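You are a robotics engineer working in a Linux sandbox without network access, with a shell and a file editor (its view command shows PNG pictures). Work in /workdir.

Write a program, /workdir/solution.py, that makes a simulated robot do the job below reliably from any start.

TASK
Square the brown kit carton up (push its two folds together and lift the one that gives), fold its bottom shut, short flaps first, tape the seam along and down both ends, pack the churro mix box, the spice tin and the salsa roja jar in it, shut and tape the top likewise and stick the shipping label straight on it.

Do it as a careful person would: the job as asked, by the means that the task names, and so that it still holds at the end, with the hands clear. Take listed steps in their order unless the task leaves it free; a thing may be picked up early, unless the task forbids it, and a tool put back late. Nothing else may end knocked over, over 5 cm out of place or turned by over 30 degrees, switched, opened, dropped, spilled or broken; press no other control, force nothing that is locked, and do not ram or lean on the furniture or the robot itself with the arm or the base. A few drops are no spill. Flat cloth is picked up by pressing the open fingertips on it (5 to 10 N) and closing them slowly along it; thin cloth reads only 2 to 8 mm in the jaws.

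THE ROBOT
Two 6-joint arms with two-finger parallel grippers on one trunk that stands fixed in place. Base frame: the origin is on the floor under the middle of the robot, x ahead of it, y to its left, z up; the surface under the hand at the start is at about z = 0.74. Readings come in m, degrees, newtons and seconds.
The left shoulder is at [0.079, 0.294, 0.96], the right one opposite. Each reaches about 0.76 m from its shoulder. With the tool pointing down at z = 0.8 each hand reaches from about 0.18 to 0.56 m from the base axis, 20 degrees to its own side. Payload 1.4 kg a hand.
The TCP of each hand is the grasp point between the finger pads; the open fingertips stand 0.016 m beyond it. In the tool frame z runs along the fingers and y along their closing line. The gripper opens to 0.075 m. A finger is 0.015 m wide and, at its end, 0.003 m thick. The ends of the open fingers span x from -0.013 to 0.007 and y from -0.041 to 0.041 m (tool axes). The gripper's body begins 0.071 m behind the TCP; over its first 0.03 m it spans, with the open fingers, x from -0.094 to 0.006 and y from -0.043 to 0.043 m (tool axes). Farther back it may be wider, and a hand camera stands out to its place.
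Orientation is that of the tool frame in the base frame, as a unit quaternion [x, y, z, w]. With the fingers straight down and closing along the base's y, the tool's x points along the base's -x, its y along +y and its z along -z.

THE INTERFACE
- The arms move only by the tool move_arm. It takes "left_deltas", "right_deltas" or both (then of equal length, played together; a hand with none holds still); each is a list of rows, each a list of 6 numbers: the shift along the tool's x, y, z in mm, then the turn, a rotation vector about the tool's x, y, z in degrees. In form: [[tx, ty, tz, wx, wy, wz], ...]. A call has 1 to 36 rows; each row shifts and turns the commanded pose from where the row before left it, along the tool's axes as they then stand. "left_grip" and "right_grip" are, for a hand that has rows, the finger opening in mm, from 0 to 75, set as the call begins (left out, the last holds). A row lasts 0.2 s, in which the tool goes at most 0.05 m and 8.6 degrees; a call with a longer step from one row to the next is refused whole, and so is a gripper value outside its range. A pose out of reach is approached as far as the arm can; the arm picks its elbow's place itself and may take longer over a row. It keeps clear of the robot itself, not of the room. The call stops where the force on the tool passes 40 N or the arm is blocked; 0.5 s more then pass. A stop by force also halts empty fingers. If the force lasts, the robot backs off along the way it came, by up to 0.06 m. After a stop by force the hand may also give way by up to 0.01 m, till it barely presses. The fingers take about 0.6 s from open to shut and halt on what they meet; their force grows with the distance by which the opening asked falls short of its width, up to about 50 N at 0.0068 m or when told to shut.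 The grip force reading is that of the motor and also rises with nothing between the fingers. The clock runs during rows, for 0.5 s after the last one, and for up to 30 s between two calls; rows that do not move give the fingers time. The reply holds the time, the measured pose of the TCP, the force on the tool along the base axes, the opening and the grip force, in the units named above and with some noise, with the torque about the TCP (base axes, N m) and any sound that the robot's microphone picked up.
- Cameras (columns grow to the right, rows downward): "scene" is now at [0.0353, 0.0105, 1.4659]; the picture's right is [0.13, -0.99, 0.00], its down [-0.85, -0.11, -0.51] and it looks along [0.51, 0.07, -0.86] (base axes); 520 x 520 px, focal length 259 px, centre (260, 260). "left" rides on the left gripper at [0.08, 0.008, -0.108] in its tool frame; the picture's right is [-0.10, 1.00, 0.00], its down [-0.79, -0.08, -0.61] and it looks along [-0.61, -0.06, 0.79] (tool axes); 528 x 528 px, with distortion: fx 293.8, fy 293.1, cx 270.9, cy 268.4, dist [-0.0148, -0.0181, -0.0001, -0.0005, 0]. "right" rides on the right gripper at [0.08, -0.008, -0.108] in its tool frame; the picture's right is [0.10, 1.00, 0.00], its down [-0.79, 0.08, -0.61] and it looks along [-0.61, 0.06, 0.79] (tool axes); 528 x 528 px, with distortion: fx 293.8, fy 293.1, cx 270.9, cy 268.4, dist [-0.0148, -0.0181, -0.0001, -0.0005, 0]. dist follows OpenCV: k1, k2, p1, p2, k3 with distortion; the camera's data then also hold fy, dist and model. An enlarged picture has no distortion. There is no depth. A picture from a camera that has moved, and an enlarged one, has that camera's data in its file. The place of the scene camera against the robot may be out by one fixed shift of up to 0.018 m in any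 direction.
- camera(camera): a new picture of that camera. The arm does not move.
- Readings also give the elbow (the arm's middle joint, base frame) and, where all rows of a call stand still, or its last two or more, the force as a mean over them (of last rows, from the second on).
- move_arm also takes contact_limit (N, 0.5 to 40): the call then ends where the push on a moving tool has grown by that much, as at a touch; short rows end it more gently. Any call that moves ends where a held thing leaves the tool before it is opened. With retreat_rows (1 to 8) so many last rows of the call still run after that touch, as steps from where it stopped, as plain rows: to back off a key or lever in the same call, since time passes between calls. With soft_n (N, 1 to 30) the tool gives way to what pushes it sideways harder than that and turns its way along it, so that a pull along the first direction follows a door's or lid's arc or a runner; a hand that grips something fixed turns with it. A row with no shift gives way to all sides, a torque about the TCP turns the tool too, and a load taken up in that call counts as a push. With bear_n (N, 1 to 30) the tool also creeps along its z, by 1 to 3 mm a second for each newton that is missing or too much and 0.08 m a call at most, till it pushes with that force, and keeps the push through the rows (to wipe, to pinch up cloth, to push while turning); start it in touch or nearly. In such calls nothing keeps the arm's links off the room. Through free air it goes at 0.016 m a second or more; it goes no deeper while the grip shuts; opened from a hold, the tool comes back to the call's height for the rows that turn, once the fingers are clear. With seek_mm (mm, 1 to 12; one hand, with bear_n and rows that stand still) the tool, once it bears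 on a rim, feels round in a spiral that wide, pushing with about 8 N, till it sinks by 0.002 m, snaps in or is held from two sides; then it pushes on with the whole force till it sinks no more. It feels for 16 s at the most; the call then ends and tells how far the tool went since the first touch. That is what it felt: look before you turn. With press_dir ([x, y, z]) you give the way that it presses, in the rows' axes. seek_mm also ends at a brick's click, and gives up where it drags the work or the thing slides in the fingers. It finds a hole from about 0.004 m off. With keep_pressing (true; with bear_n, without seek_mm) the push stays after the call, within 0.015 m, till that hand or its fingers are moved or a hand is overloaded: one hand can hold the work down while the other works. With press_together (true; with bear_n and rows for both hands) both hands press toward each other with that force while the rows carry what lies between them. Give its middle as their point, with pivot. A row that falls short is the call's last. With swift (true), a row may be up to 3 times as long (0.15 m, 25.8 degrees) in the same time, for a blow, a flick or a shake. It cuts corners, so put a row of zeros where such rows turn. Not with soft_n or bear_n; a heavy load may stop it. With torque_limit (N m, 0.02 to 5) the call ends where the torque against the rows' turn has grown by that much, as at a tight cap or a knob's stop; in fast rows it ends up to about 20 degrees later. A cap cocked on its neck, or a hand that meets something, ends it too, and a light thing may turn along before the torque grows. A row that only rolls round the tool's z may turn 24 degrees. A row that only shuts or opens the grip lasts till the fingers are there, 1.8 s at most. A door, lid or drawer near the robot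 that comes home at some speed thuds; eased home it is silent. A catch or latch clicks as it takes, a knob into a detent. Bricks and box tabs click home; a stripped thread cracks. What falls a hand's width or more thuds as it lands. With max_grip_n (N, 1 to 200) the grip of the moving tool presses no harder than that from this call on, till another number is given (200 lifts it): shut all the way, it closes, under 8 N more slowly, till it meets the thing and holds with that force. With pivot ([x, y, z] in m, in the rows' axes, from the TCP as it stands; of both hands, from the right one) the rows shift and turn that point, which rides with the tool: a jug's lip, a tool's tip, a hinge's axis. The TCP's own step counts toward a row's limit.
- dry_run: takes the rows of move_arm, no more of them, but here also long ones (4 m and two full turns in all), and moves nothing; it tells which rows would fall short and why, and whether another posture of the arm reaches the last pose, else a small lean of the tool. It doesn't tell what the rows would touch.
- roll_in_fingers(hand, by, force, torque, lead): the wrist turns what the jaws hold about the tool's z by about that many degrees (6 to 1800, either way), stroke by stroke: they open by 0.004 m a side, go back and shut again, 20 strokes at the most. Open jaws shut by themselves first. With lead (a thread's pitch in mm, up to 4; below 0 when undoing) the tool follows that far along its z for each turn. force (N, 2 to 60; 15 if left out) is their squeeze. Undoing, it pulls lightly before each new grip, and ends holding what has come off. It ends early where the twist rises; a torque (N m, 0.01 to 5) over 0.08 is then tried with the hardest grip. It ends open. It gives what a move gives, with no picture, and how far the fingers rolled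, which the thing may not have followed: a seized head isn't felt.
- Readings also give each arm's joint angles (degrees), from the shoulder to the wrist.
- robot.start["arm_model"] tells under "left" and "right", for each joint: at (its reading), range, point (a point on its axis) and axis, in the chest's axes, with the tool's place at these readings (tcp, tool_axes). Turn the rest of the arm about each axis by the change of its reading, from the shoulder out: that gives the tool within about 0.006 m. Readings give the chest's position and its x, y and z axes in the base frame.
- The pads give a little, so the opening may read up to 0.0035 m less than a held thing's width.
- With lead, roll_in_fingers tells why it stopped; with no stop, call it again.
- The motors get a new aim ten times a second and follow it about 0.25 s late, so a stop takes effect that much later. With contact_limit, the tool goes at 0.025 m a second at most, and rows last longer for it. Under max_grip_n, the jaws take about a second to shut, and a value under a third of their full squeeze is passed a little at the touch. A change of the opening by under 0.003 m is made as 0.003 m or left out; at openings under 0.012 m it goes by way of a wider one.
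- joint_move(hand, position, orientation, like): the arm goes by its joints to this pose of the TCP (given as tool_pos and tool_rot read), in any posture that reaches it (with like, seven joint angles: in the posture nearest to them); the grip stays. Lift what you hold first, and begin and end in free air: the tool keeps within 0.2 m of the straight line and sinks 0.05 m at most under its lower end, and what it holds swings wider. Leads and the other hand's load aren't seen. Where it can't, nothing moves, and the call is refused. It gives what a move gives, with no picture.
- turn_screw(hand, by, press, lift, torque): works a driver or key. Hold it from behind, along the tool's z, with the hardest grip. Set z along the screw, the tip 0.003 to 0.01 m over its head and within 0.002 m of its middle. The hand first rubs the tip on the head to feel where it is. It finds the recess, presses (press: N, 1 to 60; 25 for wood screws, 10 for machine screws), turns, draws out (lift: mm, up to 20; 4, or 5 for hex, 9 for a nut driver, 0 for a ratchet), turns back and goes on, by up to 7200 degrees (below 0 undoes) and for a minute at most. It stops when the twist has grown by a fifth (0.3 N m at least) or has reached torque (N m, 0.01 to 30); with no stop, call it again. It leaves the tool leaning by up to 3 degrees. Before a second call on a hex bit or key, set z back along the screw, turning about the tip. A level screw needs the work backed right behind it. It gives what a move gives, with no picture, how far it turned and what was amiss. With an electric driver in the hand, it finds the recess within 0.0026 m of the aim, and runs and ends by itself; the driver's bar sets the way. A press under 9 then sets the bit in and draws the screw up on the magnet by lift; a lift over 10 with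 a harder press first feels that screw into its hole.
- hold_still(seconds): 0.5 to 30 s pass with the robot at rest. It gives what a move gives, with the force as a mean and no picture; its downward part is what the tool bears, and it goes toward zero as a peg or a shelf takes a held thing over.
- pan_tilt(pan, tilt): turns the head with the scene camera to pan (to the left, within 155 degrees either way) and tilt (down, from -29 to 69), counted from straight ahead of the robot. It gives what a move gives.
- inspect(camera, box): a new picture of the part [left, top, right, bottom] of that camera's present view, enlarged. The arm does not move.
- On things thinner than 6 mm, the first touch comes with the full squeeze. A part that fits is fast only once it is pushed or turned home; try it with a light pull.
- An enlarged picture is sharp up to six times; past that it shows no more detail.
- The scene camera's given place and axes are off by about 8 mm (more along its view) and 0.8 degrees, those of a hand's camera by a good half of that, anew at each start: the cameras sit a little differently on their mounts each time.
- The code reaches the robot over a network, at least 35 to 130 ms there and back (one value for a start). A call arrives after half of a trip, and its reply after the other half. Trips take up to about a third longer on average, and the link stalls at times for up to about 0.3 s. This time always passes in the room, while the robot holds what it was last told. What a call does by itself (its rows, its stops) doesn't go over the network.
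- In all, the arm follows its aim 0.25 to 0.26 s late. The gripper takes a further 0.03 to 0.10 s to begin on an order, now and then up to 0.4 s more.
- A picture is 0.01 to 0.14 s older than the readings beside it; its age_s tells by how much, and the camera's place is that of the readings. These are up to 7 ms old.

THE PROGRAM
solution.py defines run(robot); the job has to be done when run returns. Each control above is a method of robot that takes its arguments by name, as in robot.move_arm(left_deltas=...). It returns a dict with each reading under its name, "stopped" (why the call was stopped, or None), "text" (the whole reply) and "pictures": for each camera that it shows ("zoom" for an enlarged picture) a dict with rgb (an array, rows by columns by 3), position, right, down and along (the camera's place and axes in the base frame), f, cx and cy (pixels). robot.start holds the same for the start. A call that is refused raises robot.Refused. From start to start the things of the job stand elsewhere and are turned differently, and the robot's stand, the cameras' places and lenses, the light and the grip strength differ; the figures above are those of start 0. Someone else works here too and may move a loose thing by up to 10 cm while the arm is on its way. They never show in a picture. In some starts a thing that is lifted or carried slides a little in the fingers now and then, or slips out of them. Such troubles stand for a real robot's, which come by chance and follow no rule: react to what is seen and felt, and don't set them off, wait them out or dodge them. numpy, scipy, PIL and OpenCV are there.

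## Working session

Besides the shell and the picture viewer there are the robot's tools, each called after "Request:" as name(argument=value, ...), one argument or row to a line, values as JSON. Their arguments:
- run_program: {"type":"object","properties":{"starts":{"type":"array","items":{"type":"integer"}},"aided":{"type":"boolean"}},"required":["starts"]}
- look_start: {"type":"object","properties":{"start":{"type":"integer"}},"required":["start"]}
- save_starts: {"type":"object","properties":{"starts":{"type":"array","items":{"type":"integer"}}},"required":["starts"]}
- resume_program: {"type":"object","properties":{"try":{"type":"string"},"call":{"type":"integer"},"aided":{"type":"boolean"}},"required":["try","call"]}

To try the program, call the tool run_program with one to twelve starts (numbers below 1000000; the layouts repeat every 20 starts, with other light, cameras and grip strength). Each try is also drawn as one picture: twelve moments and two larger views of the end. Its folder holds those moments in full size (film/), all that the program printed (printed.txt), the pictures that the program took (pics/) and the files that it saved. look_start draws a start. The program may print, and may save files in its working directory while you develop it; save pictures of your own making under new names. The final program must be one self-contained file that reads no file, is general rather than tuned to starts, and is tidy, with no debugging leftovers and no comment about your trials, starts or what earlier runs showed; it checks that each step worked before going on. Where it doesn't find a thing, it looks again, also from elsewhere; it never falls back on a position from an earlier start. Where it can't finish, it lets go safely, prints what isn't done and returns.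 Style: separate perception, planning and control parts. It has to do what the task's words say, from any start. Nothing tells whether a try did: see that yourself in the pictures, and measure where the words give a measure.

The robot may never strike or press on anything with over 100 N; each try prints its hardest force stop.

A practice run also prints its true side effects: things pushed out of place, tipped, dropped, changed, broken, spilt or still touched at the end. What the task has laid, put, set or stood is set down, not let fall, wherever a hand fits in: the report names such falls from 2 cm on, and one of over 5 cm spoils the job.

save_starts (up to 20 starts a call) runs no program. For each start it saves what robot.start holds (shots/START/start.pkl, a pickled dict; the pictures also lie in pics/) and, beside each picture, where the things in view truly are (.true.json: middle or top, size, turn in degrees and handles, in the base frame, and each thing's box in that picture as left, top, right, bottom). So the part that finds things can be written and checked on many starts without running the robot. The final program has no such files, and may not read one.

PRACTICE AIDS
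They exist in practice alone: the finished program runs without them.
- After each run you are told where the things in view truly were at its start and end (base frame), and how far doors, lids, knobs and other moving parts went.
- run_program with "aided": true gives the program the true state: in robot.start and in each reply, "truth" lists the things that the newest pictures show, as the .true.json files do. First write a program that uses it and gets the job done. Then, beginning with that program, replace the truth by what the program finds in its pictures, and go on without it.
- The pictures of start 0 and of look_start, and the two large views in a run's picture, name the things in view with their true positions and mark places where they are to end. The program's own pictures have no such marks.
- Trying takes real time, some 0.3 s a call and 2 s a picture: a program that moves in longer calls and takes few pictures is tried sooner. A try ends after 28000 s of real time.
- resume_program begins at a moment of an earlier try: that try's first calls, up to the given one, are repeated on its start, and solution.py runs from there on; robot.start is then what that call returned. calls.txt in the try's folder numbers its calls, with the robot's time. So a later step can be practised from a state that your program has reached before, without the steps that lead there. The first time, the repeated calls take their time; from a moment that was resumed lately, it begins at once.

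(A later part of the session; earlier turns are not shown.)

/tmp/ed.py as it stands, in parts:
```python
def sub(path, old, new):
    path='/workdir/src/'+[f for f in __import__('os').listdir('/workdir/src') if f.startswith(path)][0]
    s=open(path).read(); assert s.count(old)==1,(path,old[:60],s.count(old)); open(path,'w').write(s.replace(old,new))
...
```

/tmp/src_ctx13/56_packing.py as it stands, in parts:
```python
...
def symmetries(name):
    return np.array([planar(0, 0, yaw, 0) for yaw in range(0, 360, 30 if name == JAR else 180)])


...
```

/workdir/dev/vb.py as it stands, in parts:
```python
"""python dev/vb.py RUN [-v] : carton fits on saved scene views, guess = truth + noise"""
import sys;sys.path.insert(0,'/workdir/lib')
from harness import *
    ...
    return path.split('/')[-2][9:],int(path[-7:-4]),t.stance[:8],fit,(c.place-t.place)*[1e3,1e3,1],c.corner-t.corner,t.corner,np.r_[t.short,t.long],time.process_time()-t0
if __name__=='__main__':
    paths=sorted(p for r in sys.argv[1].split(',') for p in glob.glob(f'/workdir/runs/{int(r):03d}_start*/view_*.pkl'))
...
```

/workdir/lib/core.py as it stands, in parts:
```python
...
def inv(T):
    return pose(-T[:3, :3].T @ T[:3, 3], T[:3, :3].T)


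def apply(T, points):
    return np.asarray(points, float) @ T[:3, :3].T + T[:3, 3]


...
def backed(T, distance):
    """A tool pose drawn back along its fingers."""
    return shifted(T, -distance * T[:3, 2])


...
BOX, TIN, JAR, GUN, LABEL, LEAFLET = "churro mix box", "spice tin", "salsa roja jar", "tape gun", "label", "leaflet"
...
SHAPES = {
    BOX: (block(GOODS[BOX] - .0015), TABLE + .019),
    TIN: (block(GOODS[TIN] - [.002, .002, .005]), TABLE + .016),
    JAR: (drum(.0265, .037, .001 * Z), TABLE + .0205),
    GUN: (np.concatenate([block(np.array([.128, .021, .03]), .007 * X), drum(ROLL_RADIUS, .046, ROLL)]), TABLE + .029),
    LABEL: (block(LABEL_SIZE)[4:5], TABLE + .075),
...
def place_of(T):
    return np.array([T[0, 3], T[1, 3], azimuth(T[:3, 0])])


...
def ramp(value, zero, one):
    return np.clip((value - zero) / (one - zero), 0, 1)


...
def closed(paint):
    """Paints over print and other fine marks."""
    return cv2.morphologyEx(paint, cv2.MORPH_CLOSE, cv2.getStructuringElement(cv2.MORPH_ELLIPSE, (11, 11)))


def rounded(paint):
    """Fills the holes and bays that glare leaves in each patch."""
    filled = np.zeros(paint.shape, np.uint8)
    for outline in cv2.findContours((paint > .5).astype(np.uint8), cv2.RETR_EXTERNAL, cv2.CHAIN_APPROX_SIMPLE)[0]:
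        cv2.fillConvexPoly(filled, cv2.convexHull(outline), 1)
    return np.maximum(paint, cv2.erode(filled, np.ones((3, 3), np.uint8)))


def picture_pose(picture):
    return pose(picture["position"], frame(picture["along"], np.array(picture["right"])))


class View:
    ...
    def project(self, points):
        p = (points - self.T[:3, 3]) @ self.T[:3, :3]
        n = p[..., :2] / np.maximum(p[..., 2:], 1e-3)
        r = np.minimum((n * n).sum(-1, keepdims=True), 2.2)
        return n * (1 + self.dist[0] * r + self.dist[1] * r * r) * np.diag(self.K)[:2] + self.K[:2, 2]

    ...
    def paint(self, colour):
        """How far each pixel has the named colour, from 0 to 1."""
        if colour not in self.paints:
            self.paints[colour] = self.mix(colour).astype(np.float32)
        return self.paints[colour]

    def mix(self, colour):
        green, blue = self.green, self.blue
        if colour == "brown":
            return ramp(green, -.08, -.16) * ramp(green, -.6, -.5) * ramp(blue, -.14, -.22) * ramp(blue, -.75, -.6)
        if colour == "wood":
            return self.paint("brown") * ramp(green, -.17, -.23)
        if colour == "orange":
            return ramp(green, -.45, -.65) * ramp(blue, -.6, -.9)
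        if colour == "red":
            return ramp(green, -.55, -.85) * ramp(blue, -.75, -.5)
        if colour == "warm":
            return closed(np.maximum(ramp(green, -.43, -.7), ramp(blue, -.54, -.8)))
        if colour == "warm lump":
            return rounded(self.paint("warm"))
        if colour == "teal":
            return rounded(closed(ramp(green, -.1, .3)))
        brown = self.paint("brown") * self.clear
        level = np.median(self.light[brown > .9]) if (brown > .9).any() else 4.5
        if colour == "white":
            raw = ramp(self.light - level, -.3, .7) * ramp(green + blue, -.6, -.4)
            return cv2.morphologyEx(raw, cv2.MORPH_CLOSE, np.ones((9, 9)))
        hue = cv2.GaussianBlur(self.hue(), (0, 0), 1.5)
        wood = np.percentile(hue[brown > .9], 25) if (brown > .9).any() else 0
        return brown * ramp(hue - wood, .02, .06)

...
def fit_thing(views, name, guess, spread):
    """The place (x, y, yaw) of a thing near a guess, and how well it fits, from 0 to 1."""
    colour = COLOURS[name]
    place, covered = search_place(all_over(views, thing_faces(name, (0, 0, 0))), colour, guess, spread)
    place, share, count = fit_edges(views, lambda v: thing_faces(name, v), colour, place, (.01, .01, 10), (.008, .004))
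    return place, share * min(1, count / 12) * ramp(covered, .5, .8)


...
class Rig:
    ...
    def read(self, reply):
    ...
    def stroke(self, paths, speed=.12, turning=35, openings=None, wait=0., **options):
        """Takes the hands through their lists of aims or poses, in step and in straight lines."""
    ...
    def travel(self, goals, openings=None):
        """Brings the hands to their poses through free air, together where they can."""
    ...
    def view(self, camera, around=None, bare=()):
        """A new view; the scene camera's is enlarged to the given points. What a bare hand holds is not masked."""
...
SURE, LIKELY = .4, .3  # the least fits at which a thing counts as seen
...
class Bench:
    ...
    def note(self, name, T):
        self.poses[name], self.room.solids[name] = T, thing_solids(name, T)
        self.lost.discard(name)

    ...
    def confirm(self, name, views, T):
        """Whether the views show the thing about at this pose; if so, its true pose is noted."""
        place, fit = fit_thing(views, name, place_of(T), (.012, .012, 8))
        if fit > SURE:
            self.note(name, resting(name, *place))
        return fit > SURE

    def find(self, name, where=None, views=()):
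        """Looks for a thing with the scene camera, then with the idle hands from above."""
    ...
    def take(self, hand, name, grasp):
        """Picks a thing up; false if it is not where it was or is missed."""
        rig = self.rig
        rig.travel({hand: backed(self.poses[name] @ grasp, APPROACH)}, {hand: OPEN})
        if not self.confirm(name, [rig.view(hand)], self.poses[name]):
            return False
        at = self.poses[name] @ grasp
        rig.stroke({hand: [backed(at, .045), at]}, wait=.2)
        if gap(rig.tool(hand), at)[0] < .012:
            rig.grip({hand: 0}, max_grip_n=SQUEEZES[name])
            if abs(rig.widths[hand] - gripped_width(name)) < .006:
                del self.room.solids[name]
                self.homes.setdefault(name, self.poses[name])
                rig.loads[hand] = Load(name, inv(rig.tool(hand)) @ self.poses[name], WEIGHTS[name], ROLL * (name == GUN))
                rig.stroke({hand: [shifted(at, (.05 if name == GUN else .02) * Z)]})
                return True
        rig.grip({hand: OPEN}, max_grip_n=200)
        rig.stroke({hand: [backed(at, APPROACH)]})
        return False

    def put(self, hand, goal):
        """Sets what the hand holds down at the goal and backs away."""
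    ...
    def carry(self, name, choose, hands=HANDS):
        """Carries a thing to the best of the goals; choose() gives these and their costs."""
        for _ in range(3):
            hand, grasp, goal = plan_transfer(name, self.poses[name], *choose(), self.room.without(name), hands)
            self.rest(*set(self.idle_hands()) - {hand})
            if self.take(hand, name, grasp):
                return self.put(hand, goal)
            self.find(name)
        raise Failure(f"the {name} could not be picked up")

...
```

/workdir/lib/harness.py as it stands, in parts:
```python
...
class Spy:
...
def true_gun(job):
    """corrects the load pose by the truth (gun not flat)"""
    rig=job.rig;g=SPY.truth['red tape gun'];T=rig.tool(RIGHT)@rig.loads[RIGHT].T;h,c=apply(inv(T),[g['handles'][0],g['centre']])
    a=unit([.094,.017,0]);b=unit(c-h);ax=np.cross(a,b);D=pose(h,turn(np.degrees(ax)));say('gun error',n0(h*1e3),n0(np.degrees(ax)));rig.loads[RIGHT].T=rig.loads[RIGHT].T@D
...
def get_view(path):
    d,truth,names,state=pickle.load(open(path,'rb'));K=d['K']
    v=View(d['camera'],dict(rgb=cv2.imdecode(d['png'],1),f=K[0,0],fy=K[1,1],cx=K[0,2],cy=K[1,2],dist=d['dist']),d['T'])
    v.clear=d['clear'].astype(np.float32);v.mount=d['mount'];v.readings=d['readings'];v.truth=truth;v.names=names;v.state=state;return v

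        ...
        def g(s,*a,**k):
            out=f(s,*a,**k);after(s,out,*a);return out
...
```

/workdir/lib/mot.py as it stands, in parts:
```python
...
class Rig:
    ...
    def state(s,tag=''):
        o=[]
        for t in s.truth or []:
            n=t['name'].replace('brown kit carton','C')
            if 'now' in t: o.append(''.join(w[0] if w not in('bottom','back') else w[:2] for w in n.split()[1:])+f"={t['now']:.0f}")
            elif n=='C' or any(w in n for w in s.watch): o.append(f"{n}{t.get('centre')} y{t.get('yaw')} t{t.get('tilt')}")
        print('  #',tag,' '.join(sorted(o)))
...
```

```bash
cd /workdir; cat src/20_things.py; cat src/75_roller.py
```

```text
# ======================================================================================
# The things of the job
# ======================================================================================

TABLE = .74

# Carton frame: origin in the middle, x along the seam, y toward the top flaps, z toward the back wall.
LENGTH, BREADTH, BOARD, FLAP = .22, .15, .0037, .075
LONG_HINGE, SHORT_HINGE = .0507, .047
END = LENGTH / 2 + BOARD
FLANK = BREADTH / 2 + BOARD
LID = LONG_HINGE + BOARD
WALLS = "front", "right", "back", "left"


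def carton_panels(corner=90., folds=None):
    """Outer faces (n, 4, 3) of the four walls, then the flaps; folds maps (end, wall) to a flap's angle."""
    slant = BREADTH / 2 * np.array([cos(corner), 0, sin(corner)])
    posts = [-LENGTH / 2 * X - slant, LENGTH / 2 * X - slant, LENGTH / 2 * X + slant, -LENGTH / 2 * X + slant]
    walls, flaps = [], []
    for k, wall in enumerate(WALLS):
        along = unit(posts[(k + 1) % 4] - posts[k])
        out = np.cross(Y, along)
        a, b = posts[k], posts[(k + 1) % 4]
        hinge = (SHORT_HINGE if k % 2 else LONG_HINGE) * Y
        walls.append(np.array([a - hinge, b - hinge, b + hinge, a + hinge]) + BOARD * out)
        a, b = a + .0035 * along, b - .0035 * along
        for end in (-1, 1):
            angle = (folds or {}).get((end, wall), 0)
            reach = FLAP * (end * Y * cos(angle) - out * sin(angle))
            face = BOARD * (out * cos(angle) + end * Y * sin(angle))
            flaps.append(np.array([a, b, b + reach, a + reach]) + end * hinge + face)
    return np.array(walls + flaps)


FLAT = 2.  # the corner angle of the carton as it is delivered
LYING, ON_FLAPS, ON_BOTTOM = "lying", "on its open flaps", "on its shut bottom"
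SHORT, LONG = ("left", "right"), ("front", "back")


class Carton:
    """The carton on the table. Lying, its place is that of its front wall; standing, end 1 is whichever is up.

    short and long are the angles of the flaps at end 1, base is that of all flaps at the other end.
    """

    def __init__(self, place, stance=LYING, corner=90., short=0., long=0., base=0.):
        self.place, self.stance, self.corner = np.array(place, float), stance, corner
        self.short, self.long = np.broadcast_to(short, 2), np.broadcast_to(long, 2)
        self.base = 90. if stance == ON_BOTTOM else base
        self.loose = self.base < 45 and self.long.min() < 45
        self.ground = planar(*place, TABLE)  # x along the seam, to the robot's right
        if stance == LYING:
            self.T = self.ground @ pose(BOARD * Z + BREADTH / 2 * np.array([cos(corner), 0, sin(corner)]))
        else:
            self.T = self.ground @ pose((LID if stance == ON_BOTTOM else LONG_HINGE + FLAP) * Z, rot(X, 90))
        self.lid = planar(*place, self.T[2, 3] + LONG_HINGE)

    def but(self, **changes):
        state = {name: getattr(self, name) for name in ("place", "stance", "corner", "short", "long", "base")}
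        return Carton(**{**state, **changes})

    def faces(self):
        folds = {(1, wall): angle for wall, angle in zip(SHORT + LONG, (*self.short, *self.long))}
        folds.update({(-1, wall): self.base for wall in WALLS})
        return apply(self.T, carton_panels(self.corner, folds))

    def off(self, place):
        """How far it is from a place; a degree counts as two millimetres."""
        return np.linalg.norm((self.place - place) * [1, 1, .002])


def block(size, middle=(0, 0, 0)):
    """The faces of a box."""
    faces = [(0, 1, 3, 2), (4, 5, 7, 6), (0, 1, 5, 4), (2, 3, 7, 6), (0, 2, 6, 4), (1, 3, 7, 5)]
    return (CORNERS * size / 2 + middle)[np.array(faces)]


def drum(radius, height, middle=(0, 0, 0), sides=16):
    """An upright cylinder made of rectangles."""
    rim = np.array([radius * heading(360 * k / sides) for k in range(sides)]) + middle
    a, b, up = rim, np.roll(rim, -1, 0), height / 2 * Z
    lid = np.stack([a, b, np.roll(a, sides // 2, 0), np.roll(b, sides // 2, 0)], 1)[:sides // 2] + up
    return np.concatenate([np.stack([a - up, b - up, b + up, a + up], 1), lid])


BOX, TIN, JAR, GUN, LABEL, LEAFLET = "churro mix box", "spice tin", "salsa roja jar", "tape gun", "label", "leaflet"
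GOODS = {BOX: np.array([.105, .052, .038]), TIN: np.array([.08, .05, .032]), JAR: np.array([.054, .054, .041])}

# Gun frame: origin in the middle of the handle, x toward the roller, y toward the roll's side.
ROLLER, ROLLER_RADIUS = np.array([.235, -.035, 0]), .012
ROLL, ROLL_RADIUS = np.array([.132, .026, 0]), .055
HUB, HUB_RADIUS = ROLL + .025 * Z, .036  # the red disc in the roll

# Label frame: y along the long side; the end at -y overhangs the feeder.
LABEL_SIZE = np.array([.076, .114, 0])
FEEDER_SIZE, FEEDER_MIDDLE = np.array([.12, .118, .075]), np.array([0, .026, -.0375])

LEAFLET_SIZE, LEAFLET_LEAN = (.42, .3), 15

# What each thing looks like (faces in its own frame), and the height of that frame when it rests.
SHAPES = {
    BOX: (block(GOODS[BOX] - .0015), TABLE + .019),
    TIN: (block(GOODS[TIN] - [.002, .002, .005]), TABLE + .016),
    JAR: (drum(.0265, .037, .001 * Z), TABLE + .0205),
    GUN: (np.concatenate([block(np.array([.128, .021, .03]), .007 * X), drum(ROLL_RADIUS, .046, ROLL)]), TABLE + .029),
    LABEL: (block(LABEL_SIZE)[4:5], TABLE + .075),
}


def resting(name, x, y, yaw):
    return planar(x, y, yaw, SHAPES[name][1])


def place_of(T):
    return np.array([T[0, 3], T[1, 3], azimuth(T[:3, 0])])


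def gripped_width(name):
    return (.022 if name == GUN else GOODS[name][1]) - .001


# ======================================================================================
# Control: the tape gun's roller
# ======================================================================================

LAYING = 6.5  # the force with which tape is rolled on


class Roller:
    """Guides the roller along the tape's way. Sight and touch tell by how much it is off its reckoned place."""

    def __init__(self, rig, carton):
        self.rig, self.carton = rig, carton
        self.error, self.doubt = np.zeros(3), .012 ** 2 * np.eye(3)
        self.drag = 0.

    def learn(self, direction, value, noise):
        gain = self.doubt @ direction / (direction @ self.doubt @ direction + noise ** 2)
        self.error = self.error + gain * (value - self.error @ direction)
        self.doubt = self.doubt - np.outer(gain, direction @ self.doubt)

    def sight(self):
        """Measures the gun with the scene camera; false if its hub is hidden."""
        gun = self.rig.tool(RIGHT) @ self.rig.loads[RIGHT].T
        view = self.rig.view("scene", apply(gun, HUB) + .06 * CORNERS, bare=[RIGHT])
        values, directions, fit = find_hub(view, gun)
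        if fit > SURE:
            for direction, value in zip(directions, values):
                self.learn(direction, value, .002)
        return fit > SURE

    def aim(self, along, elevation, off=0., force=0., drag=0.):
        gun, push = on_seam(self.carton, along, elevation, off)
        held = self.rig.loads[RIGHT].T
        way = np.cross(push, gun[:3, 2])
        return Aim(shifted(gun, -self.error) @ inv(held), force * push + drag * way, apply(held, ROLLER))

    def glide(self, *steps, speed=.12):
        """Takes the roller through places (along, elevation, off) without pressing."""
        self.rig.stroke({RIGHT: [self.aim(*step) for step in steps]}, speed=speed)

    def bear(self, along, elevation, force=LAYING, rolling=True):
        """Rolls to the place under the force, or comes down on it; true if tape was heard to run."""
        rig = self.rig
        rig.stroke({RIGHT: [self.aim(along, elevation, 0, force, rolling * self.drag)]}, speed=.1)
        gun, push = on_seam(self.carton, along, elevation)
        exerted = rig.exerted(RIGHT)
        self.doubt = self.doubt + .003 ** 2 * np.outer(push, push)
        if exerted @ push > 1.5:
            self.learn(push, (self.error + rig.lag(RIGHT)) @ push, .001)
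        self.drag = np.clip(exerted @ np.cross(push, gun[:3, 2]), -1.5, 2.5)
        return rig.heard("rip")

    def stick(self, start, end, elevation):
        """Presses tape on a wall and rolls it on; true if it took."""
        ran = self.bear(start, elevation, rolling=False)
        if not ran:
            ran = self.bear(start, elevation, LAYING + 1.5, rolling=False)
        return self.bear(end, elevation) or ran
```

```bash
cd /workdir; cat > dev/vt.py <<'EOF'
"""python dev/vt.py [-v] : fits of things in saved hand views (take / put) and in the survey's hand views"""
import sys;sys.path.insert(0,'/workdir/lib')
from harness import *
import harness,time
from multiprocessing import Pool
TN={BOX:'churro mix box',TIN:'spice tin',JAR:'salsa roja jar',GUN:'red tape gun'}
def job(path):
    v=get_view(path)
    if v.camera=='scene' or not({'take','put'}&set(v.names)): return None
    poses=v.state[1];tcp=apply(v.T@inv(v.mount),[0,0,.07])
    name=min(TN,key=lambda n:np.linalg.norm(poses[n][:3,3]-tcp))
    t=v.truth.get(TN[name]);g=place_of(poses[name])
    p=np.array(t['handles'][0] if name==GUN else t['centre'])[:2]
    place,fit=fit_thing([v],name,g,(.012,.012,8))
    return path.split('/')[-2].replace('_start',':')+':'+str(int(path[-7:-4])),name,fit,(place-g)*[1e3,1e3,1],(p-g[:2])*1e3
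if __name__=='__main__':
    paths=sorted(p for r in (48,49,51,*map(int,[a for a in sys.argv[1:] if a.isdigit()])) for p in glob.glob(f'/workdir/runs/{r:03d}_start*/view_*.pkl'))
    R=[r for r in Pool(2).map(job,paths) if r]
    for n in TN:
        rs=[r for r in R if r[1]==n];f=np.array([r[2] for r in rs]);print(n,len(rs),'fit quartiles',np.percentile(f,[10,25,50,75]).round(2),'bad',(f<SURE).sum(),'move rms',np.sqrt(np.mean([r[3]**2 for r in rs if r[2]>SURE],0)).round(1))
        print('   ',' '.join(f'{r[0]}={r[2]:.2f}' for r in rs if r[2]<.5)[:700])
EOF
time python dev/vt.py
```

```text
churro mix box 39 fit quartiles [0.84 0.95 1.   1.  ] bad 1 move rms [2.  2.3 0.6]
    051:1:35=0.00
spice tin 62 fit quartiles [0.   0.03 0.18 0.9 ] bad 32 move rms [1.4 2.  1. ]
    051:3:300=0.00 051:3:306=0.00 051:3:312=0.00 051:3:318=0.00 051:3:326=0.00 051:3:332=0.00 051:3:338=0.00 051:3:344=0.00 051:3:352=0.00 051:3:358=0.00 051:3:366=0.00 051:3:373=0.00 051:3:383=0.00 051:3:390=0.00 051:3:397=0.00 051:3:405=0.00 051:4:330=0.21 051:4:336=0.13 051:4:342=0.16 051:4:349=0.11 051:4:357=0.12 051:4:363=0.15 051:4:369=0.14 051:4:375=0.12 051:4:383=0.12 051:4:389=0.14 051:4:395=0.14 051:4:401=0.12 051:4:409=0.11 051:4:415=0.16 051:4:421=0.12 051:4:427=0.12
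salsa roja jar 24 fit quartiles [0.61 0.81 0.86 0.92] bad 2 move rms [1.9 1.5 6.8]
    048:5:22=0.05 049:5:22=0.11
tape gun 112 fit quartiles [0.46 0.6  0.75 0.87] bad 7 move rms [6.2 4.7 1.2]
    048:3:204=0.48 048:3:213=0.26 048:3:219=0.37 048:5:95=0.44 048:6:76=0.46 049:10:33=0.25 049:10:225=0.15 049:10:232=0.23 049:10:239=0.41 049:5:95=0.43 049:5:104=0.30 049:6:109=0.43 051:12:259=0.49 051:12:290=0.48 051:12:332=0.36 051:7:241=0.47
real	0m36.078s
user	0m43.083s
sys	0m9.167s
```

```bash
cd /workdir; cat > dev/vp.py <<'EOF'
"""python dev/vp.py COLOUR run:start:n ... : picture and paint"""
import sys;sys.path.insert(0,'/workdir/lib')
from harness import *
out=[]
for a in sys.argv[2:]:
    r,s,n=a.split(':');v=get_view(f'/workdir/runs/{int(r):03d}_start{s}/view_{int(n):03d}.pkl')
    im=v.rgb.copy();P=(np.dstack([v.paint(sys.argv[1])]*2+[np.maximum(v.paint(sys.argv[1]),.4*(1-v.clear))])*255).astype(np.uint8)
    for name,T in v.state[1].items():
        for f in apply(T,SHAPES[name][0]):
            if ((f-v.T[:3,3])@v.T[:3,2]).min()>.03: cv2.polylines(P,[v.project(f).astype(np.int32)],True,(0,255,0),1)
    b=v.paint('brown')*v.clear>.9;print(a,'table green,blue',np.percentile(v.green[b],[10,50,90]).round(2) if b.any() else '',np.percentile(v.blue[b],[10,50,90]).round(2) if b.any() else '')
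    out.append(np.vstack([cv2.resize(x,(260,260),interpolation=cv2.INTER_AREA) for x in(im,P)]))
cv2.imwrite('/workdir/m.png',np.hstack(out)[...,::-1])
EOF
python dev/vp.py "warm lump" 51:4:336 48:5:22 49:10:33 49:10:225 48:3:213 51:1:35
```

```text
51:4:336 table green,blue [-0.33 -0.3  -0.26] [-0.43 -0.38 -0.32]
48:5:22 table green,blue [-0.34 -0.31 -0.27] [-0.42 -0.36 -0.3 ]
49:10:33 table green,blue [-0.36 -0.32 -0.29] [-0.4  -0.33 -0.26]
49:10:225 table green,blue [-0.36 -0.32 -0.29] [-0.39 -0.33 -0.27]
48:3:213 table green,blue [-0.34 -0.32 -0.29] [-0.44 -0.39 -0.35]
51:1:35 table green,blue [-0.35 -0.32 -0.28] [-0.43 -0.37 -0.3 ]
```

View /workdir/m.png

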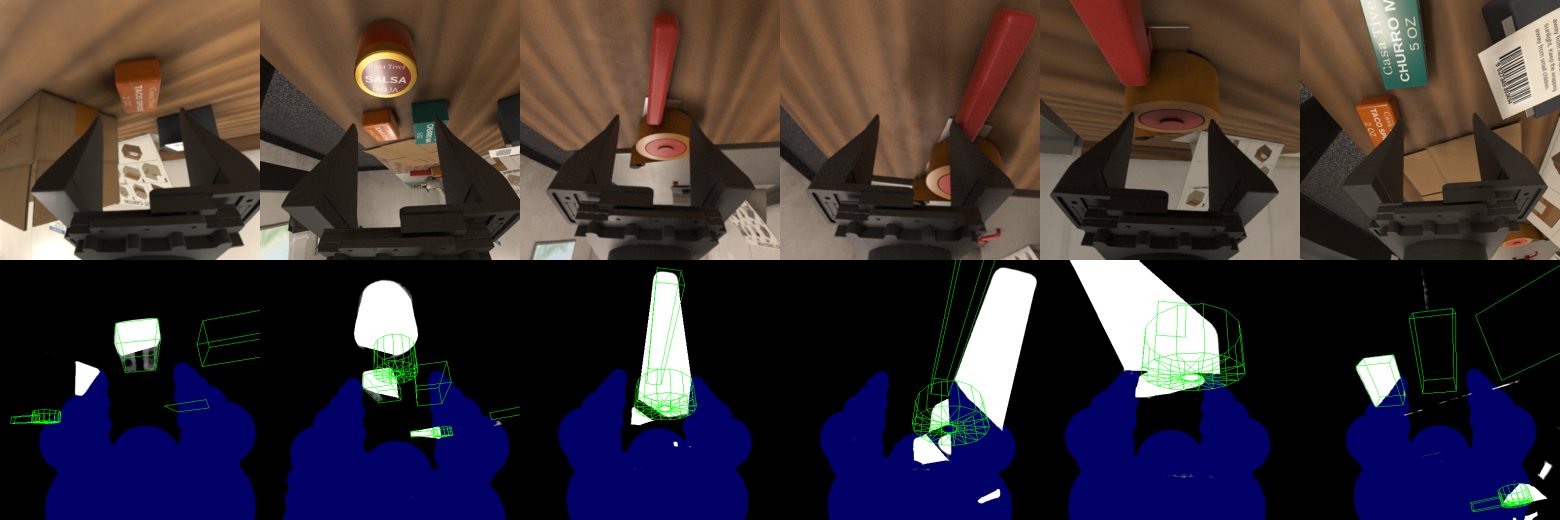

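```bash
cd /workdir; cat > /tmp/e1.py <<'EOF'
exec(open('/tmp/ed.py').read())
sub('30','''        if colour == "warm lump":
            return rounded(self.paint("warm"))
''','''        if colour == "warm lump":
            return rounded(grown(self.paint("warm"), closed(ramp(green, -.39, -.47))))
''')
sub('30','''def picture_pose(''','''def grown(paint, faint):
    """Adds the faint patches that touch a painted one."""
    labels = cv2.connectedComponents((np.maximum(paint, faint) > .5).astype(np.uint8))[1]
    return np.maximum(paint, faint * np.isin(labels, labels[paint > .9]))


def picture_pose(''')
sub('70','''        """Picks a thing up; false if it is not where it was or is missed."""
        rig = self.rig
        rig.travel({hand: backed(self.poses[name] @ grasp, APPROACH)}, {hand: OPEN})
        if not self.confirm(name, [rig.view(hand)], self.poses[name]):
            return False
''','''        """Picks a thing up; false, after a new look for it, if it is not where it was or is missed."""
        rig, believed = self.rig, self.poses[name]
        rig.travel({hand: backed(believed @ grasp, APPROACH)}, {hand: OPEN})
        if not self.confirm(name, [rig.view(hand)], believed):
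            self.find(name)
            same = min((self.poses[name] @ T for T in symmetries(name, place_of(inv(self.poses[name]) @ believed)[2])), key=lambda T: gap(T, believed)[1])
            if (np.array(gap(same, believed)) > [.015, 10]).any():
                return False
            self.note(name, same)
            rig.travel({hand: backed(same @ grasp, APPROACH)})
''')
sub('70','''        rig.stroke({hand: [backed(at, APPROACH)]})
        return False
''','''        rig.stroke({hand: [backed(at, APPROACH)]})
        self.find(name)
        return False
''')
sub('70','''                return self.put(hand, goal)
            self.find(name)
''','''                return self.put(hand, goal)
''')
EOF
cat /tmp/ed.py; grep -n "def symmetries" -B2 -A8 src/*.py; cat src/56_packing.py
```

```text
def sub(path, old, new):
    path='/workdir/src/'+[f for f in __import__('os').listdir('/workdir/src') if f.startswith(path)][0]
    s=open(path).read(); assert s.count(old)==1,(path,old[:60],s.count(old)); open(path,'w').write(s.replace(old,new))
def cut(path, start, end, new):
    path='/workdir/src/'+[f for f in __import__('os').listdir('/workdir/src') if f.startswith(path)][0]
    s=open(path).read(); assert s.count(start)==1,(path,start,s.count(start)); a=s.index(start); b=s.index(end,a+1); open(path,'w').write(s[:a]+new+s[b:])
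src/56_packing.py-26-
src/56_packing.py-27-
src/56_packing.py:28:def symmetries(name):
src/56_packing.py-29-    return np.array([planar(0, 0, yaw, 0) for yaw in range(0, 360, 30 if name == JAR else 180)])
src/56_packing.py-30-
src/56_packing.py-31-
src/56_packing.py-32-def in_carton(carton, name, values, height):
src/56_packing.py-33-    """Poses of one of the goods for values (..., 5) as in SLOTS, with its lowest edge at the height."""
src/56_packing.py-34-    T = np.zeros(values.shape[:-1] + (4, 4))
src/56_packing.py-35-    T[..., :3, :3] = Rotation.from_euler("ZXY", values[..., 2:].reshape(-1, 3), degrees=True).as_matrix().reshape(T[..., :3, :3].shape)
src/56_packing.py-36-    T[..., :2, 3], T[..., 2, 3], T[..., 3, 3] = values[..., :2], height + np.abs(T[..., 2, :3]) @ GOODS[name] / 2, 1


# ======================================================================================
# Planning: packing and labelling
# ======================================================================================

FLOOR = 2 * BOARD + .004  # the height at which goods are let go

# The least and the most x, y, yaw, roll and pitch at which each of the goods is let go, in the carton's plan.
# Only the tin is low enough to lie where the short flaps swing down.
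SLOTS = {BOX: ((0, -.042, 178, 0, -4), (0, -.032, 182, 22, 6)),
         TIN: ((.058, .03, 170, -22, -4), (.062, .04, 188, 0, 9)),
         JAR: ((-.018, .026, 150, -22, -6), (-.013, .04, 210, 0, 9))}


def improve(score, values, low, high, rounds=5, count=30):
    """A random search from each row of values on; gives the best values and their scores."""
    random = np.random.default_rng(0)
    for k in range(rounds):
        steps = random.normal(0, .4 * .6 ** k, (len(values), count, len(low))) * np.subtract(high, low)
        steps[:, 0] = 0
        trials = np.clip(values[:, None] + steps, low, high)
        scores = score(trials)
        values = trials[np.arange(len(values)), scores.argmax(1)]
    return values, scores.max(1)


def symmetries(name):
    return np.array([planar(0, 0, yaw, 0) for yaw in range(0, 360, 30 if name == JAR else 180)])


def in_carton(carton, name, values, height):
    """Poses of one of the goods for values (..., 5) as in SLOTS, with its lowest edge at the height."""
    T = np.zeros(values.shape[:-1] + (4, 4))
    T[..., :3, :3] = Rotation.from_euler("ZXY", values[..., 2:].reshape(-1, 3), degrees=True).as_matrix().reshape(T[..., :3, :3].shape)
    T[..., :2, 3], T[..., 2, 3], T[..., 3, 3] = values[..., :2], height + np.abs(T[..., 2, :3]) @ GOODS[name] / 2, 1
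    return carton.ground @ T


def resting_in(name, T):
    """Where in the carton's plan a thing comes to lie that is let go at the pose T."""
    return planar(T[0, 3], T[1, 3] - .025 * T[1, 2], azimuth(T[:3, 0]), 2 * BOARD + GOODS[name][2] / 2)


def packing_room(carton, name, poses, grips, beside):
    """How much room the left hand and the thing have; touching other goods matters less than touching the carton."""
    faces = carton.faces()
    boards = sheets(np.concatenate([faces[:4], faces[5::2]]))
    q, margin = inverse(LEFT, poses @ grips)
    hand = arm_balls(LEFT, q, hand_balls(gripped_width(name) + .008))
    outline = np.unique(SHAPES[name][0].reshape(-1, 3).round(4), axis=0)
    thing = outline @ np.swapaxes(poses[..., :3, :3], -1, -2) + poses[..., None, :3, 3]
    soft = np.minimum(clearance(thing, 0, boards + beside), clearance(*hand, beside))
    return np.minimum(np.minimum(clearance(*hand, boards), soft + .005), (margin - 4) / 300)


def plan_packing_grasps(carton, name, beside):
    """The best grasps on one of the goods, and the room that each leaves in the carton."""
    reach = (GOODS[name][0] - GOODS[name][1]) / 2 * .95
    grips = np.array([pose([x, 0, GOODS[name][2] / 2 - .02 + .016 * cos(lean)], frame(-Z, X) @ rot(Y, lean))
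                      for lean in range(-45, 10, 9) for x in sorted({-reach, 0, reach})])
    low, high = SLOTS[name]
    rooms = improve(lambda v: packing_room(carton, name, in_carton(carton, name, v, FLOOR), grips[:, None], beside),
                    np.tile(np.mean(SLOTS[name], 0), (len(grips), 1)), low, high)[1]
    best = [k for k in np.argsort(-rooms)[:3 if name == JAR else 6] if rooms[k] > min(.004, rooms.max() - .002)]
    return grips[best], rooms[best]


def roominess(carton):
    return min(.006, *(plan_packing_grasps(carton, name, [])[1][0] for name in (BOX, JAR)))


def packing_picks(name, poses, grips, rooms, solids):
    """Scores (poses, symmetries, grips) for picking one of the goods up with each packing grasp."""
    turned = symmetries(name)[:, None] @ grips
    picks = handling(LEFT, poses, turned.reshape(-1, 4, 4), solids).reshape(len(poses), len(turned), -1)
    return graded(np.minimum(picks, .4), -100 * rooms)


def plan_packing_way(carton, name, grip, beside):
    """Tool poses from the carton's floor up to above its flaps."""
    low, high = np.array(SLOTS[name])
    values, way = np.mean(SLOTS[name], 0)[None], []
    for rise, play in ((0, 0), (.022, 1), (.05, 1), (.08, 1), (.115, 1), (.15, .5), (.19, 0)):
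        def score(trials):
            room = packing_room(carton, name, in_carton(carton, name, trials, FLOOR + rise), grip, beside)
            return np.minimum(room, .025) - np.abs(trials - values[:, None]) @ [.02, .02, 2e-5, 2e-5, 2e-5]

        values = improve(score, values, low, high, count=50)[0]
        way.append(in_carton(carton, name, values[0], FLOOR + rise) @ grip)
        low, high = values[0] + play * np.outer([-1, 1], [.012, .014, 6, 9, 4])
    return np.array(way)


PINCH, PINCH_GAP = np.array([0, -.042, 0]), .02  # where the fingertips meet on the label's overhang
TAPPING = 7.


def plan_label(label, carton, solids):
    """The left hand's pinch, the label's pose in it and on the carton, the way to lay it and the right hand's taps on it."""
    boards = sheets(carton.faces())
    styles = np.array(list(itertools.product(range(-60, 61, 15), (-1, 1), (0, 10, 20, 30))))
    flat = np.array([placed(rot(Z, yaw) @ frame(Y, side * X), fingertip(), PINCH + .02 * sin(yaw) * X) for yaw, side, _ in styles])
    pinches = flat @ np.array([about(fingertip(), X, -side * pitch) for _, side, pitch in styles])
    strokes = label @ np.stack([pinches @ pose(-.045 * Z), pinches, pose(.07 * Z) @ pinches], 1)
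    picks = graded(merit(LEFT, strokes, hand_balls(PINCH_GAP), solids + boards, .005), np.abs(styles) @ [.004, 0, .012])
    best = -9, None
    for side, tilt in itertools.product((-1, 1), (28, 35, 42)):
        spot = carton.lid @ planar(0, side * (FLANK - LABEL_SIZE[0] / 2 - .003), -90, BOARD)
        arc = [spot @ pose([0, ahead, up]) @ about(PINCH, X, -tilt) for ahead, up in ((.025, .11), (.025, .07), (.009, .04), (0, .011))]
        layings = np.array(arc) @ flat[:, None]
        scores = graded(np.minimum(merit(LEFT, layings, hand_balls(.008), solids + boards, .004), picks + 1), tilt / 100 - picks)
        k = scores.argmax()
        if scores[k] > best[0]:
            best = scores[k], (pinches[k], inv(flat[k]), spot, layings[k])
    if best[1] is None:
        return None, -9
    spot, laying = best[1][2:]
    styles = np.array(list(itertools.product((0, 15, 30, 45), (-1, 1))))
    axes = np.array([carton.lid[:3, :3] @ rot(Y, lean) @ frame(-Z, side * X) for lean, side in styles])
    taps = at_tips(axes[:, None], apply(spot, [(0, y, 0) for y in np.linspace(.046, -.046, 5)]))
    merits = touching(RIGHT, approached(taps, .03 * Z), [boards], solids, .056)
    room = apart(arm_balls(RIGHT, inverse(RIGHT, taps[:, 0])[0], hand_balls(.04)), arm_balls(LEFT, inverse(LEFT, laying[-1])[0], hand_balls(0)))
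    taps, score = pick(taps, np.minimum(merits, room / .03 - .3), styles[:, 0] / 150)
    return (*best[1], taps), min(best[0], score)
```

```bash
cd /workdir; for s in 12; do echo == $s; grep -n "glide\|bear\|sight \|FAIL\|DONE\|see tape\|see seal" runs/051_start$s/log.txt | cut -d: -f2- | awk -F'[][ ]' '$2>=170' | cut -c1-150 | head -75; done
```

```text
== 12
[197 315s]  see seal/tape 0.30 on its op [416 -168 -91] c84 [90 90 90 90] err [-18 -4 -7] c88 [90 91 90 92]
[199 321s] sight [] False at [156 3 -47] true [166 -33 -31] box[18 4 7] F [1 -4 0] e [0 0 0]
[200 322s] glide [ -0.185 112.      0.012] None at [135 3 -46] true [144 -31 -30] box[18 4 7] F [2 -4 2] e [0 0 0]
[201 323s] bear [ -0.185 112.   ] False at [126 -3 -41] true [128 -33 -25] box[17 7 7] F [-4 -1 -0] e [16 0 0]
[202 324s] bear [ -0.185 112.      8.   ] False at [125 4 -35] true [126 -25 -19] box[17 14 6] F [-6 -2 -1] e [26 0 0]
[203 326s] bear [ -0.145 112.   ] False at [125 -3 -7] true [121 -29 9] box[15 20 6] F [-5 -1 0] e [34 0 0]
[204 327s] glide [ -0.185 112.      0.035] None at [158 0 -46] true [135 -29 -32] box[16 3 6] F [0 -0 -0] e [34 0 0]
[205 327s] sight [] False at [158 0 -46] true [135 -29 -30] box[16 3 6] F [0 -0 -0] e [34 0 0]
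[206 328s] glide [ -0.185 112.      0.012] None at [149 8 -44] true [128 -21 -29] box[16 3 6] F [-1 -0 -0] e [34 0 0]
[207 329s] bear [ -0.185 112.   ] False at [126 11 -33] true [128 -16 -15] box[16 16 6] F [-8 2 -3] e [29 0 0]
[208 330s] bear [ -0.185 112.      8.   ] False at [125 10 -31] true [126 -17 -14] box[15 18 6] F [-8 0 -2] e [31 0 0]
[209 331s] bear [ -0.145 112.   ] False at [125 -3 -12] true [123 -28 3] box[15 23 6] F [-4 -3 1] e [37 0 0]
[210 332s] glide [ -0.185 112.      0.035] None at [159 2 -46] true [132 -27 -32] box[16 3 6] F [1 -2 1] e [37 0 0]
[211 332s] sight [] False at [159 2 -46] true [132 -27 -32] box[16 3 6] F [1 -2 1] e [37 0 0]
[212 333s] glide [ -0.185 112.      0.012] None at [151 10 -45] true [130 -19 -29] box[16 4 6] F [0 -4 2] e [37 0 0]
[213 334s] bear [ -0.185 112.   ] False at [127 12 -36] true [126 -15 -19] box[15 15 6] F [-7 -0 -1] e [29 0 0]
[214 335s] bear [ -0.185 112.      8.   ] False at [126 9 -35] true [128 -18 -19] box[15 18 6] F [-7 -2 -0] e [30 0 0]
[215 337s] bear [ -0.145 112.   ] False at [125 -0 -4] true [123 -25 12] box[14 24 6] F [-5 -1 0] e [39 0 0]
[216 338s] glide [ -0.185 112.      0.035] None at [158 3 -45] true [131 -25 -30] box[15 4 6] F [1 -3 1] e [39 0 0]
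[216 338s] FAIL _run_code/whole/seal/tape the tape did not take on the right wall
[263 400s]  see seal/tape 0.09 on its op [388 -144 -75] c91 [90 90 90 90] err [8 25 12] c87 [55 91 90 92]
[265 407s] sight [] False at [159 1 -44] true [171 50 -22] box[-39 -0 -2] F [0 0 -1] e [0 0 0]
[266 408s] glide [ -0.185 112.      0.012] None at [138 2 -46] true [148 50 -25] box[-39 -0 -2] F [1 -1 0] e [0 0 0]
[267 409s] bear [ -0.185 112.   ] False at [126 -7 -46] true [130 34 -25] box[-35 3 -0] F [-4 -1 0] e [19 -0 0]
[268 410s] bear [ -0.185 112.      8.   ] False at [123 -11 -44] true [130 21 -23] box[-34 33 3] F [-2 -5 2] e [48 -0 0]
[269 412s] bear [ -0.145 112.   ] False at [68 -17 13] true [73 16 33] box[-34 35 3] F [7 -9 6] e [48 -0 0]
[270 413s] glide [ -0.185 112.      0.035] None at [157 1 -45] true [161 29 -23] box[-34 35 3] F [1 -1 0] e [48 -0 0]
[271 413s] sight [] False at [157 1 -45] true [161 29 -23] box[-34 35 3] F [1 -1 0] e [48 -0 0]
[272 414s] glide [ -0.185 112.      0.012] None at [135 2 -43] true [141 29 -23] box[-34 35 3] F [0 -0 -1] e [48 -0 0]
[273 415s] bear [ -0.185 112.   ] False at [125 -7 -42] true [130 24 -19] box[-37 49 3] F [-5 1 -1] e [67 -0 0]
[274 416s] bear [ -0.185 112.      8.   ] False at [123 -9 -40] true [130 22 -19] box[-41 77 4] F [-4 -2 1] e [92 -0 0]
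[275 418s] bear [ -0.145 112.   ] False at [76 -18 8] true [88 16 29] box[-41 84 4] F [5 -7 4] e [92 -0 0]
[276 419s] glide [ -0.185 112.      0.035] None at [158 2 -46] true [166 28 -25] box[-41 84 4] F [2 -3 2] e [92 -0 0]
[277 419s] sight [] True at [152 61 -91] true [168 29 -23] box[-41 84 4] F [2 -3 2] e [86 58 -45]
[278 421s] glide [ -0.185 112.      0.012] None at [134 2 -47] true [146 -30 20] box[-41 84 4] F [2 -4 2] e [86 58 -45]
[279 422s] bear [ -0.185 112.   ] False at [124 -2 -52] true [119 -33 26] box[-45 88 2] F [-2 -0 -0] e [114 70 -57]
[280 423s] bear [ -0.185 112.      8.   ] False at [89 -19 -45] true [116 -30 32] box[-49 115 -7] F [1 -5 4] e [114 70 -57]
[281 425s] bear [ -0.145 112.   ] False at [75 -14 25] true [99 -29 101] box[-49 115 -7] F [6 -7 4] e [114 70 -57]
[282 426s] glide [ -0.185 112.      0.035] None at [161 -1 -45] true [180 -6 34] box[-49 115 -7] F [-2 3 -2] e [114 70 -57]
[282 426s] FAIL _run_code/whole/seal/tape the tape did not take on the right wall
[344 507s]  see seal/tape 0.68 on its op [398 -169 -86] c92 [90 90 90 90] err [-7 -0 0] c89 [90 92 90 92]
[346 514s] sight [] False at [160 -2 -46] true [160 -3 -46] box[7 0 -0] F [1 7 -1] e [0 0 0]
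[347 515s] glide [ -0.185 112.      0.012] None at [138 -2 -45] true [140 -4 -43] box[7 0 -0] F [-2 4 -3] e [0 0 0]
[348 516s] bear [ -0.185 112.   ] True at [126 -5 -42] true [128 -5 -40] box[7 3 -0] F [-8 6 -5] e [8 0 0]
[349 517s] bear [ -0.145 112.   ] True at [125 -8 -18] true [125 -8 -16] box[7 8 -0] F [-6 -1 1] e [14 -0 0]
[350 519s] glide [ -0.098 100.      0.012] None at [96 1 30] true [85 -1 31] box[7 2 -0] F [0 -1 0] e [14 -0 0]
[351 521s] bear [ -0.098 100.   ] True at [99 -4 16] true [89 -6 17] box[7 2 -0] F [-1 2 -8] e [14 -0 2]
[352 522s] bear [-0.065 95.   ] True at [65 -0 16] true [53 -2 16] box[7 2 -0] F [-1 0 -6] e [14 -0 3]
[353 523s] bear [-0.02 92.  ] True at [18 -0 16] true [8 -2 16] box[7 2 -0] F [-1 -0 -6] e [14 -0 3]
[356 530s] bear [ 0.02 68.  ] True at [-20 1 16] true [-29 -3 17] box[7 2 -0] F [-1 -1 -6] e [14 -0 2]
[357 532s] bear [ 0.06 40.  ] True at [-60 -0 16] true [-72 -6 15] box[7 2 -0] F [-1 -0 -6] e [14 -0 3]
[358 534s] bear [0.1 2. ] True at [-112 2 14] true [-133 -3 -11] box[6 -8 -0] F [1 1 -4] e [14 -0 25]
[359 536s] glide [0.145 2.    0.012] None at [-137 2 -5] true [-157 -2 -32] box[6 -10 1] F [-0 -0 -0] e [14 -0 25]
[363 543s] bear [0.145 2.   ] False at [-127 1 -5] true [-159 -2 -32] box[6 -10 1] F [10 1 -1] e [25 -0 25]
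[364 544s] bear [0.145 2.    8.   ] False at [-126 -3 -3] true [-162 -4 -31] box[6 -10 1] F [10 1 -1] e [29 -0 25]
[365 545s] bear [0.185 2.   ] False at [-127 1 -37] true [-177 1 -62] box[6 -10 1] F [11 2 -3] e [45 0 25]
[366 547s] glide [0.195 2.    0.008] None at [-177 21 -37] true [-224 20 -63] box[6 -10 1] F [7 0 -3] e [45 0 25]
[370 557s] glide [ 0.2  65.    0.05] None at [-221 7 -58] true [-272 11 -86] box[6 -10 1] F [3 -3 2] e [45 0 25]
[379 569s] FAIL _run_module_as_main/_run_code/whole/seal the tape does not hold the flaps
[380 574s] FAIL recover/let_go/back_off/stroke stopped in row 16 (right hand): the arm was blocked; the commanded pose is now the measured one
[385 581s] FAIL whole/return_gun/carry/plan_transfer no way to carry the tape gun
```

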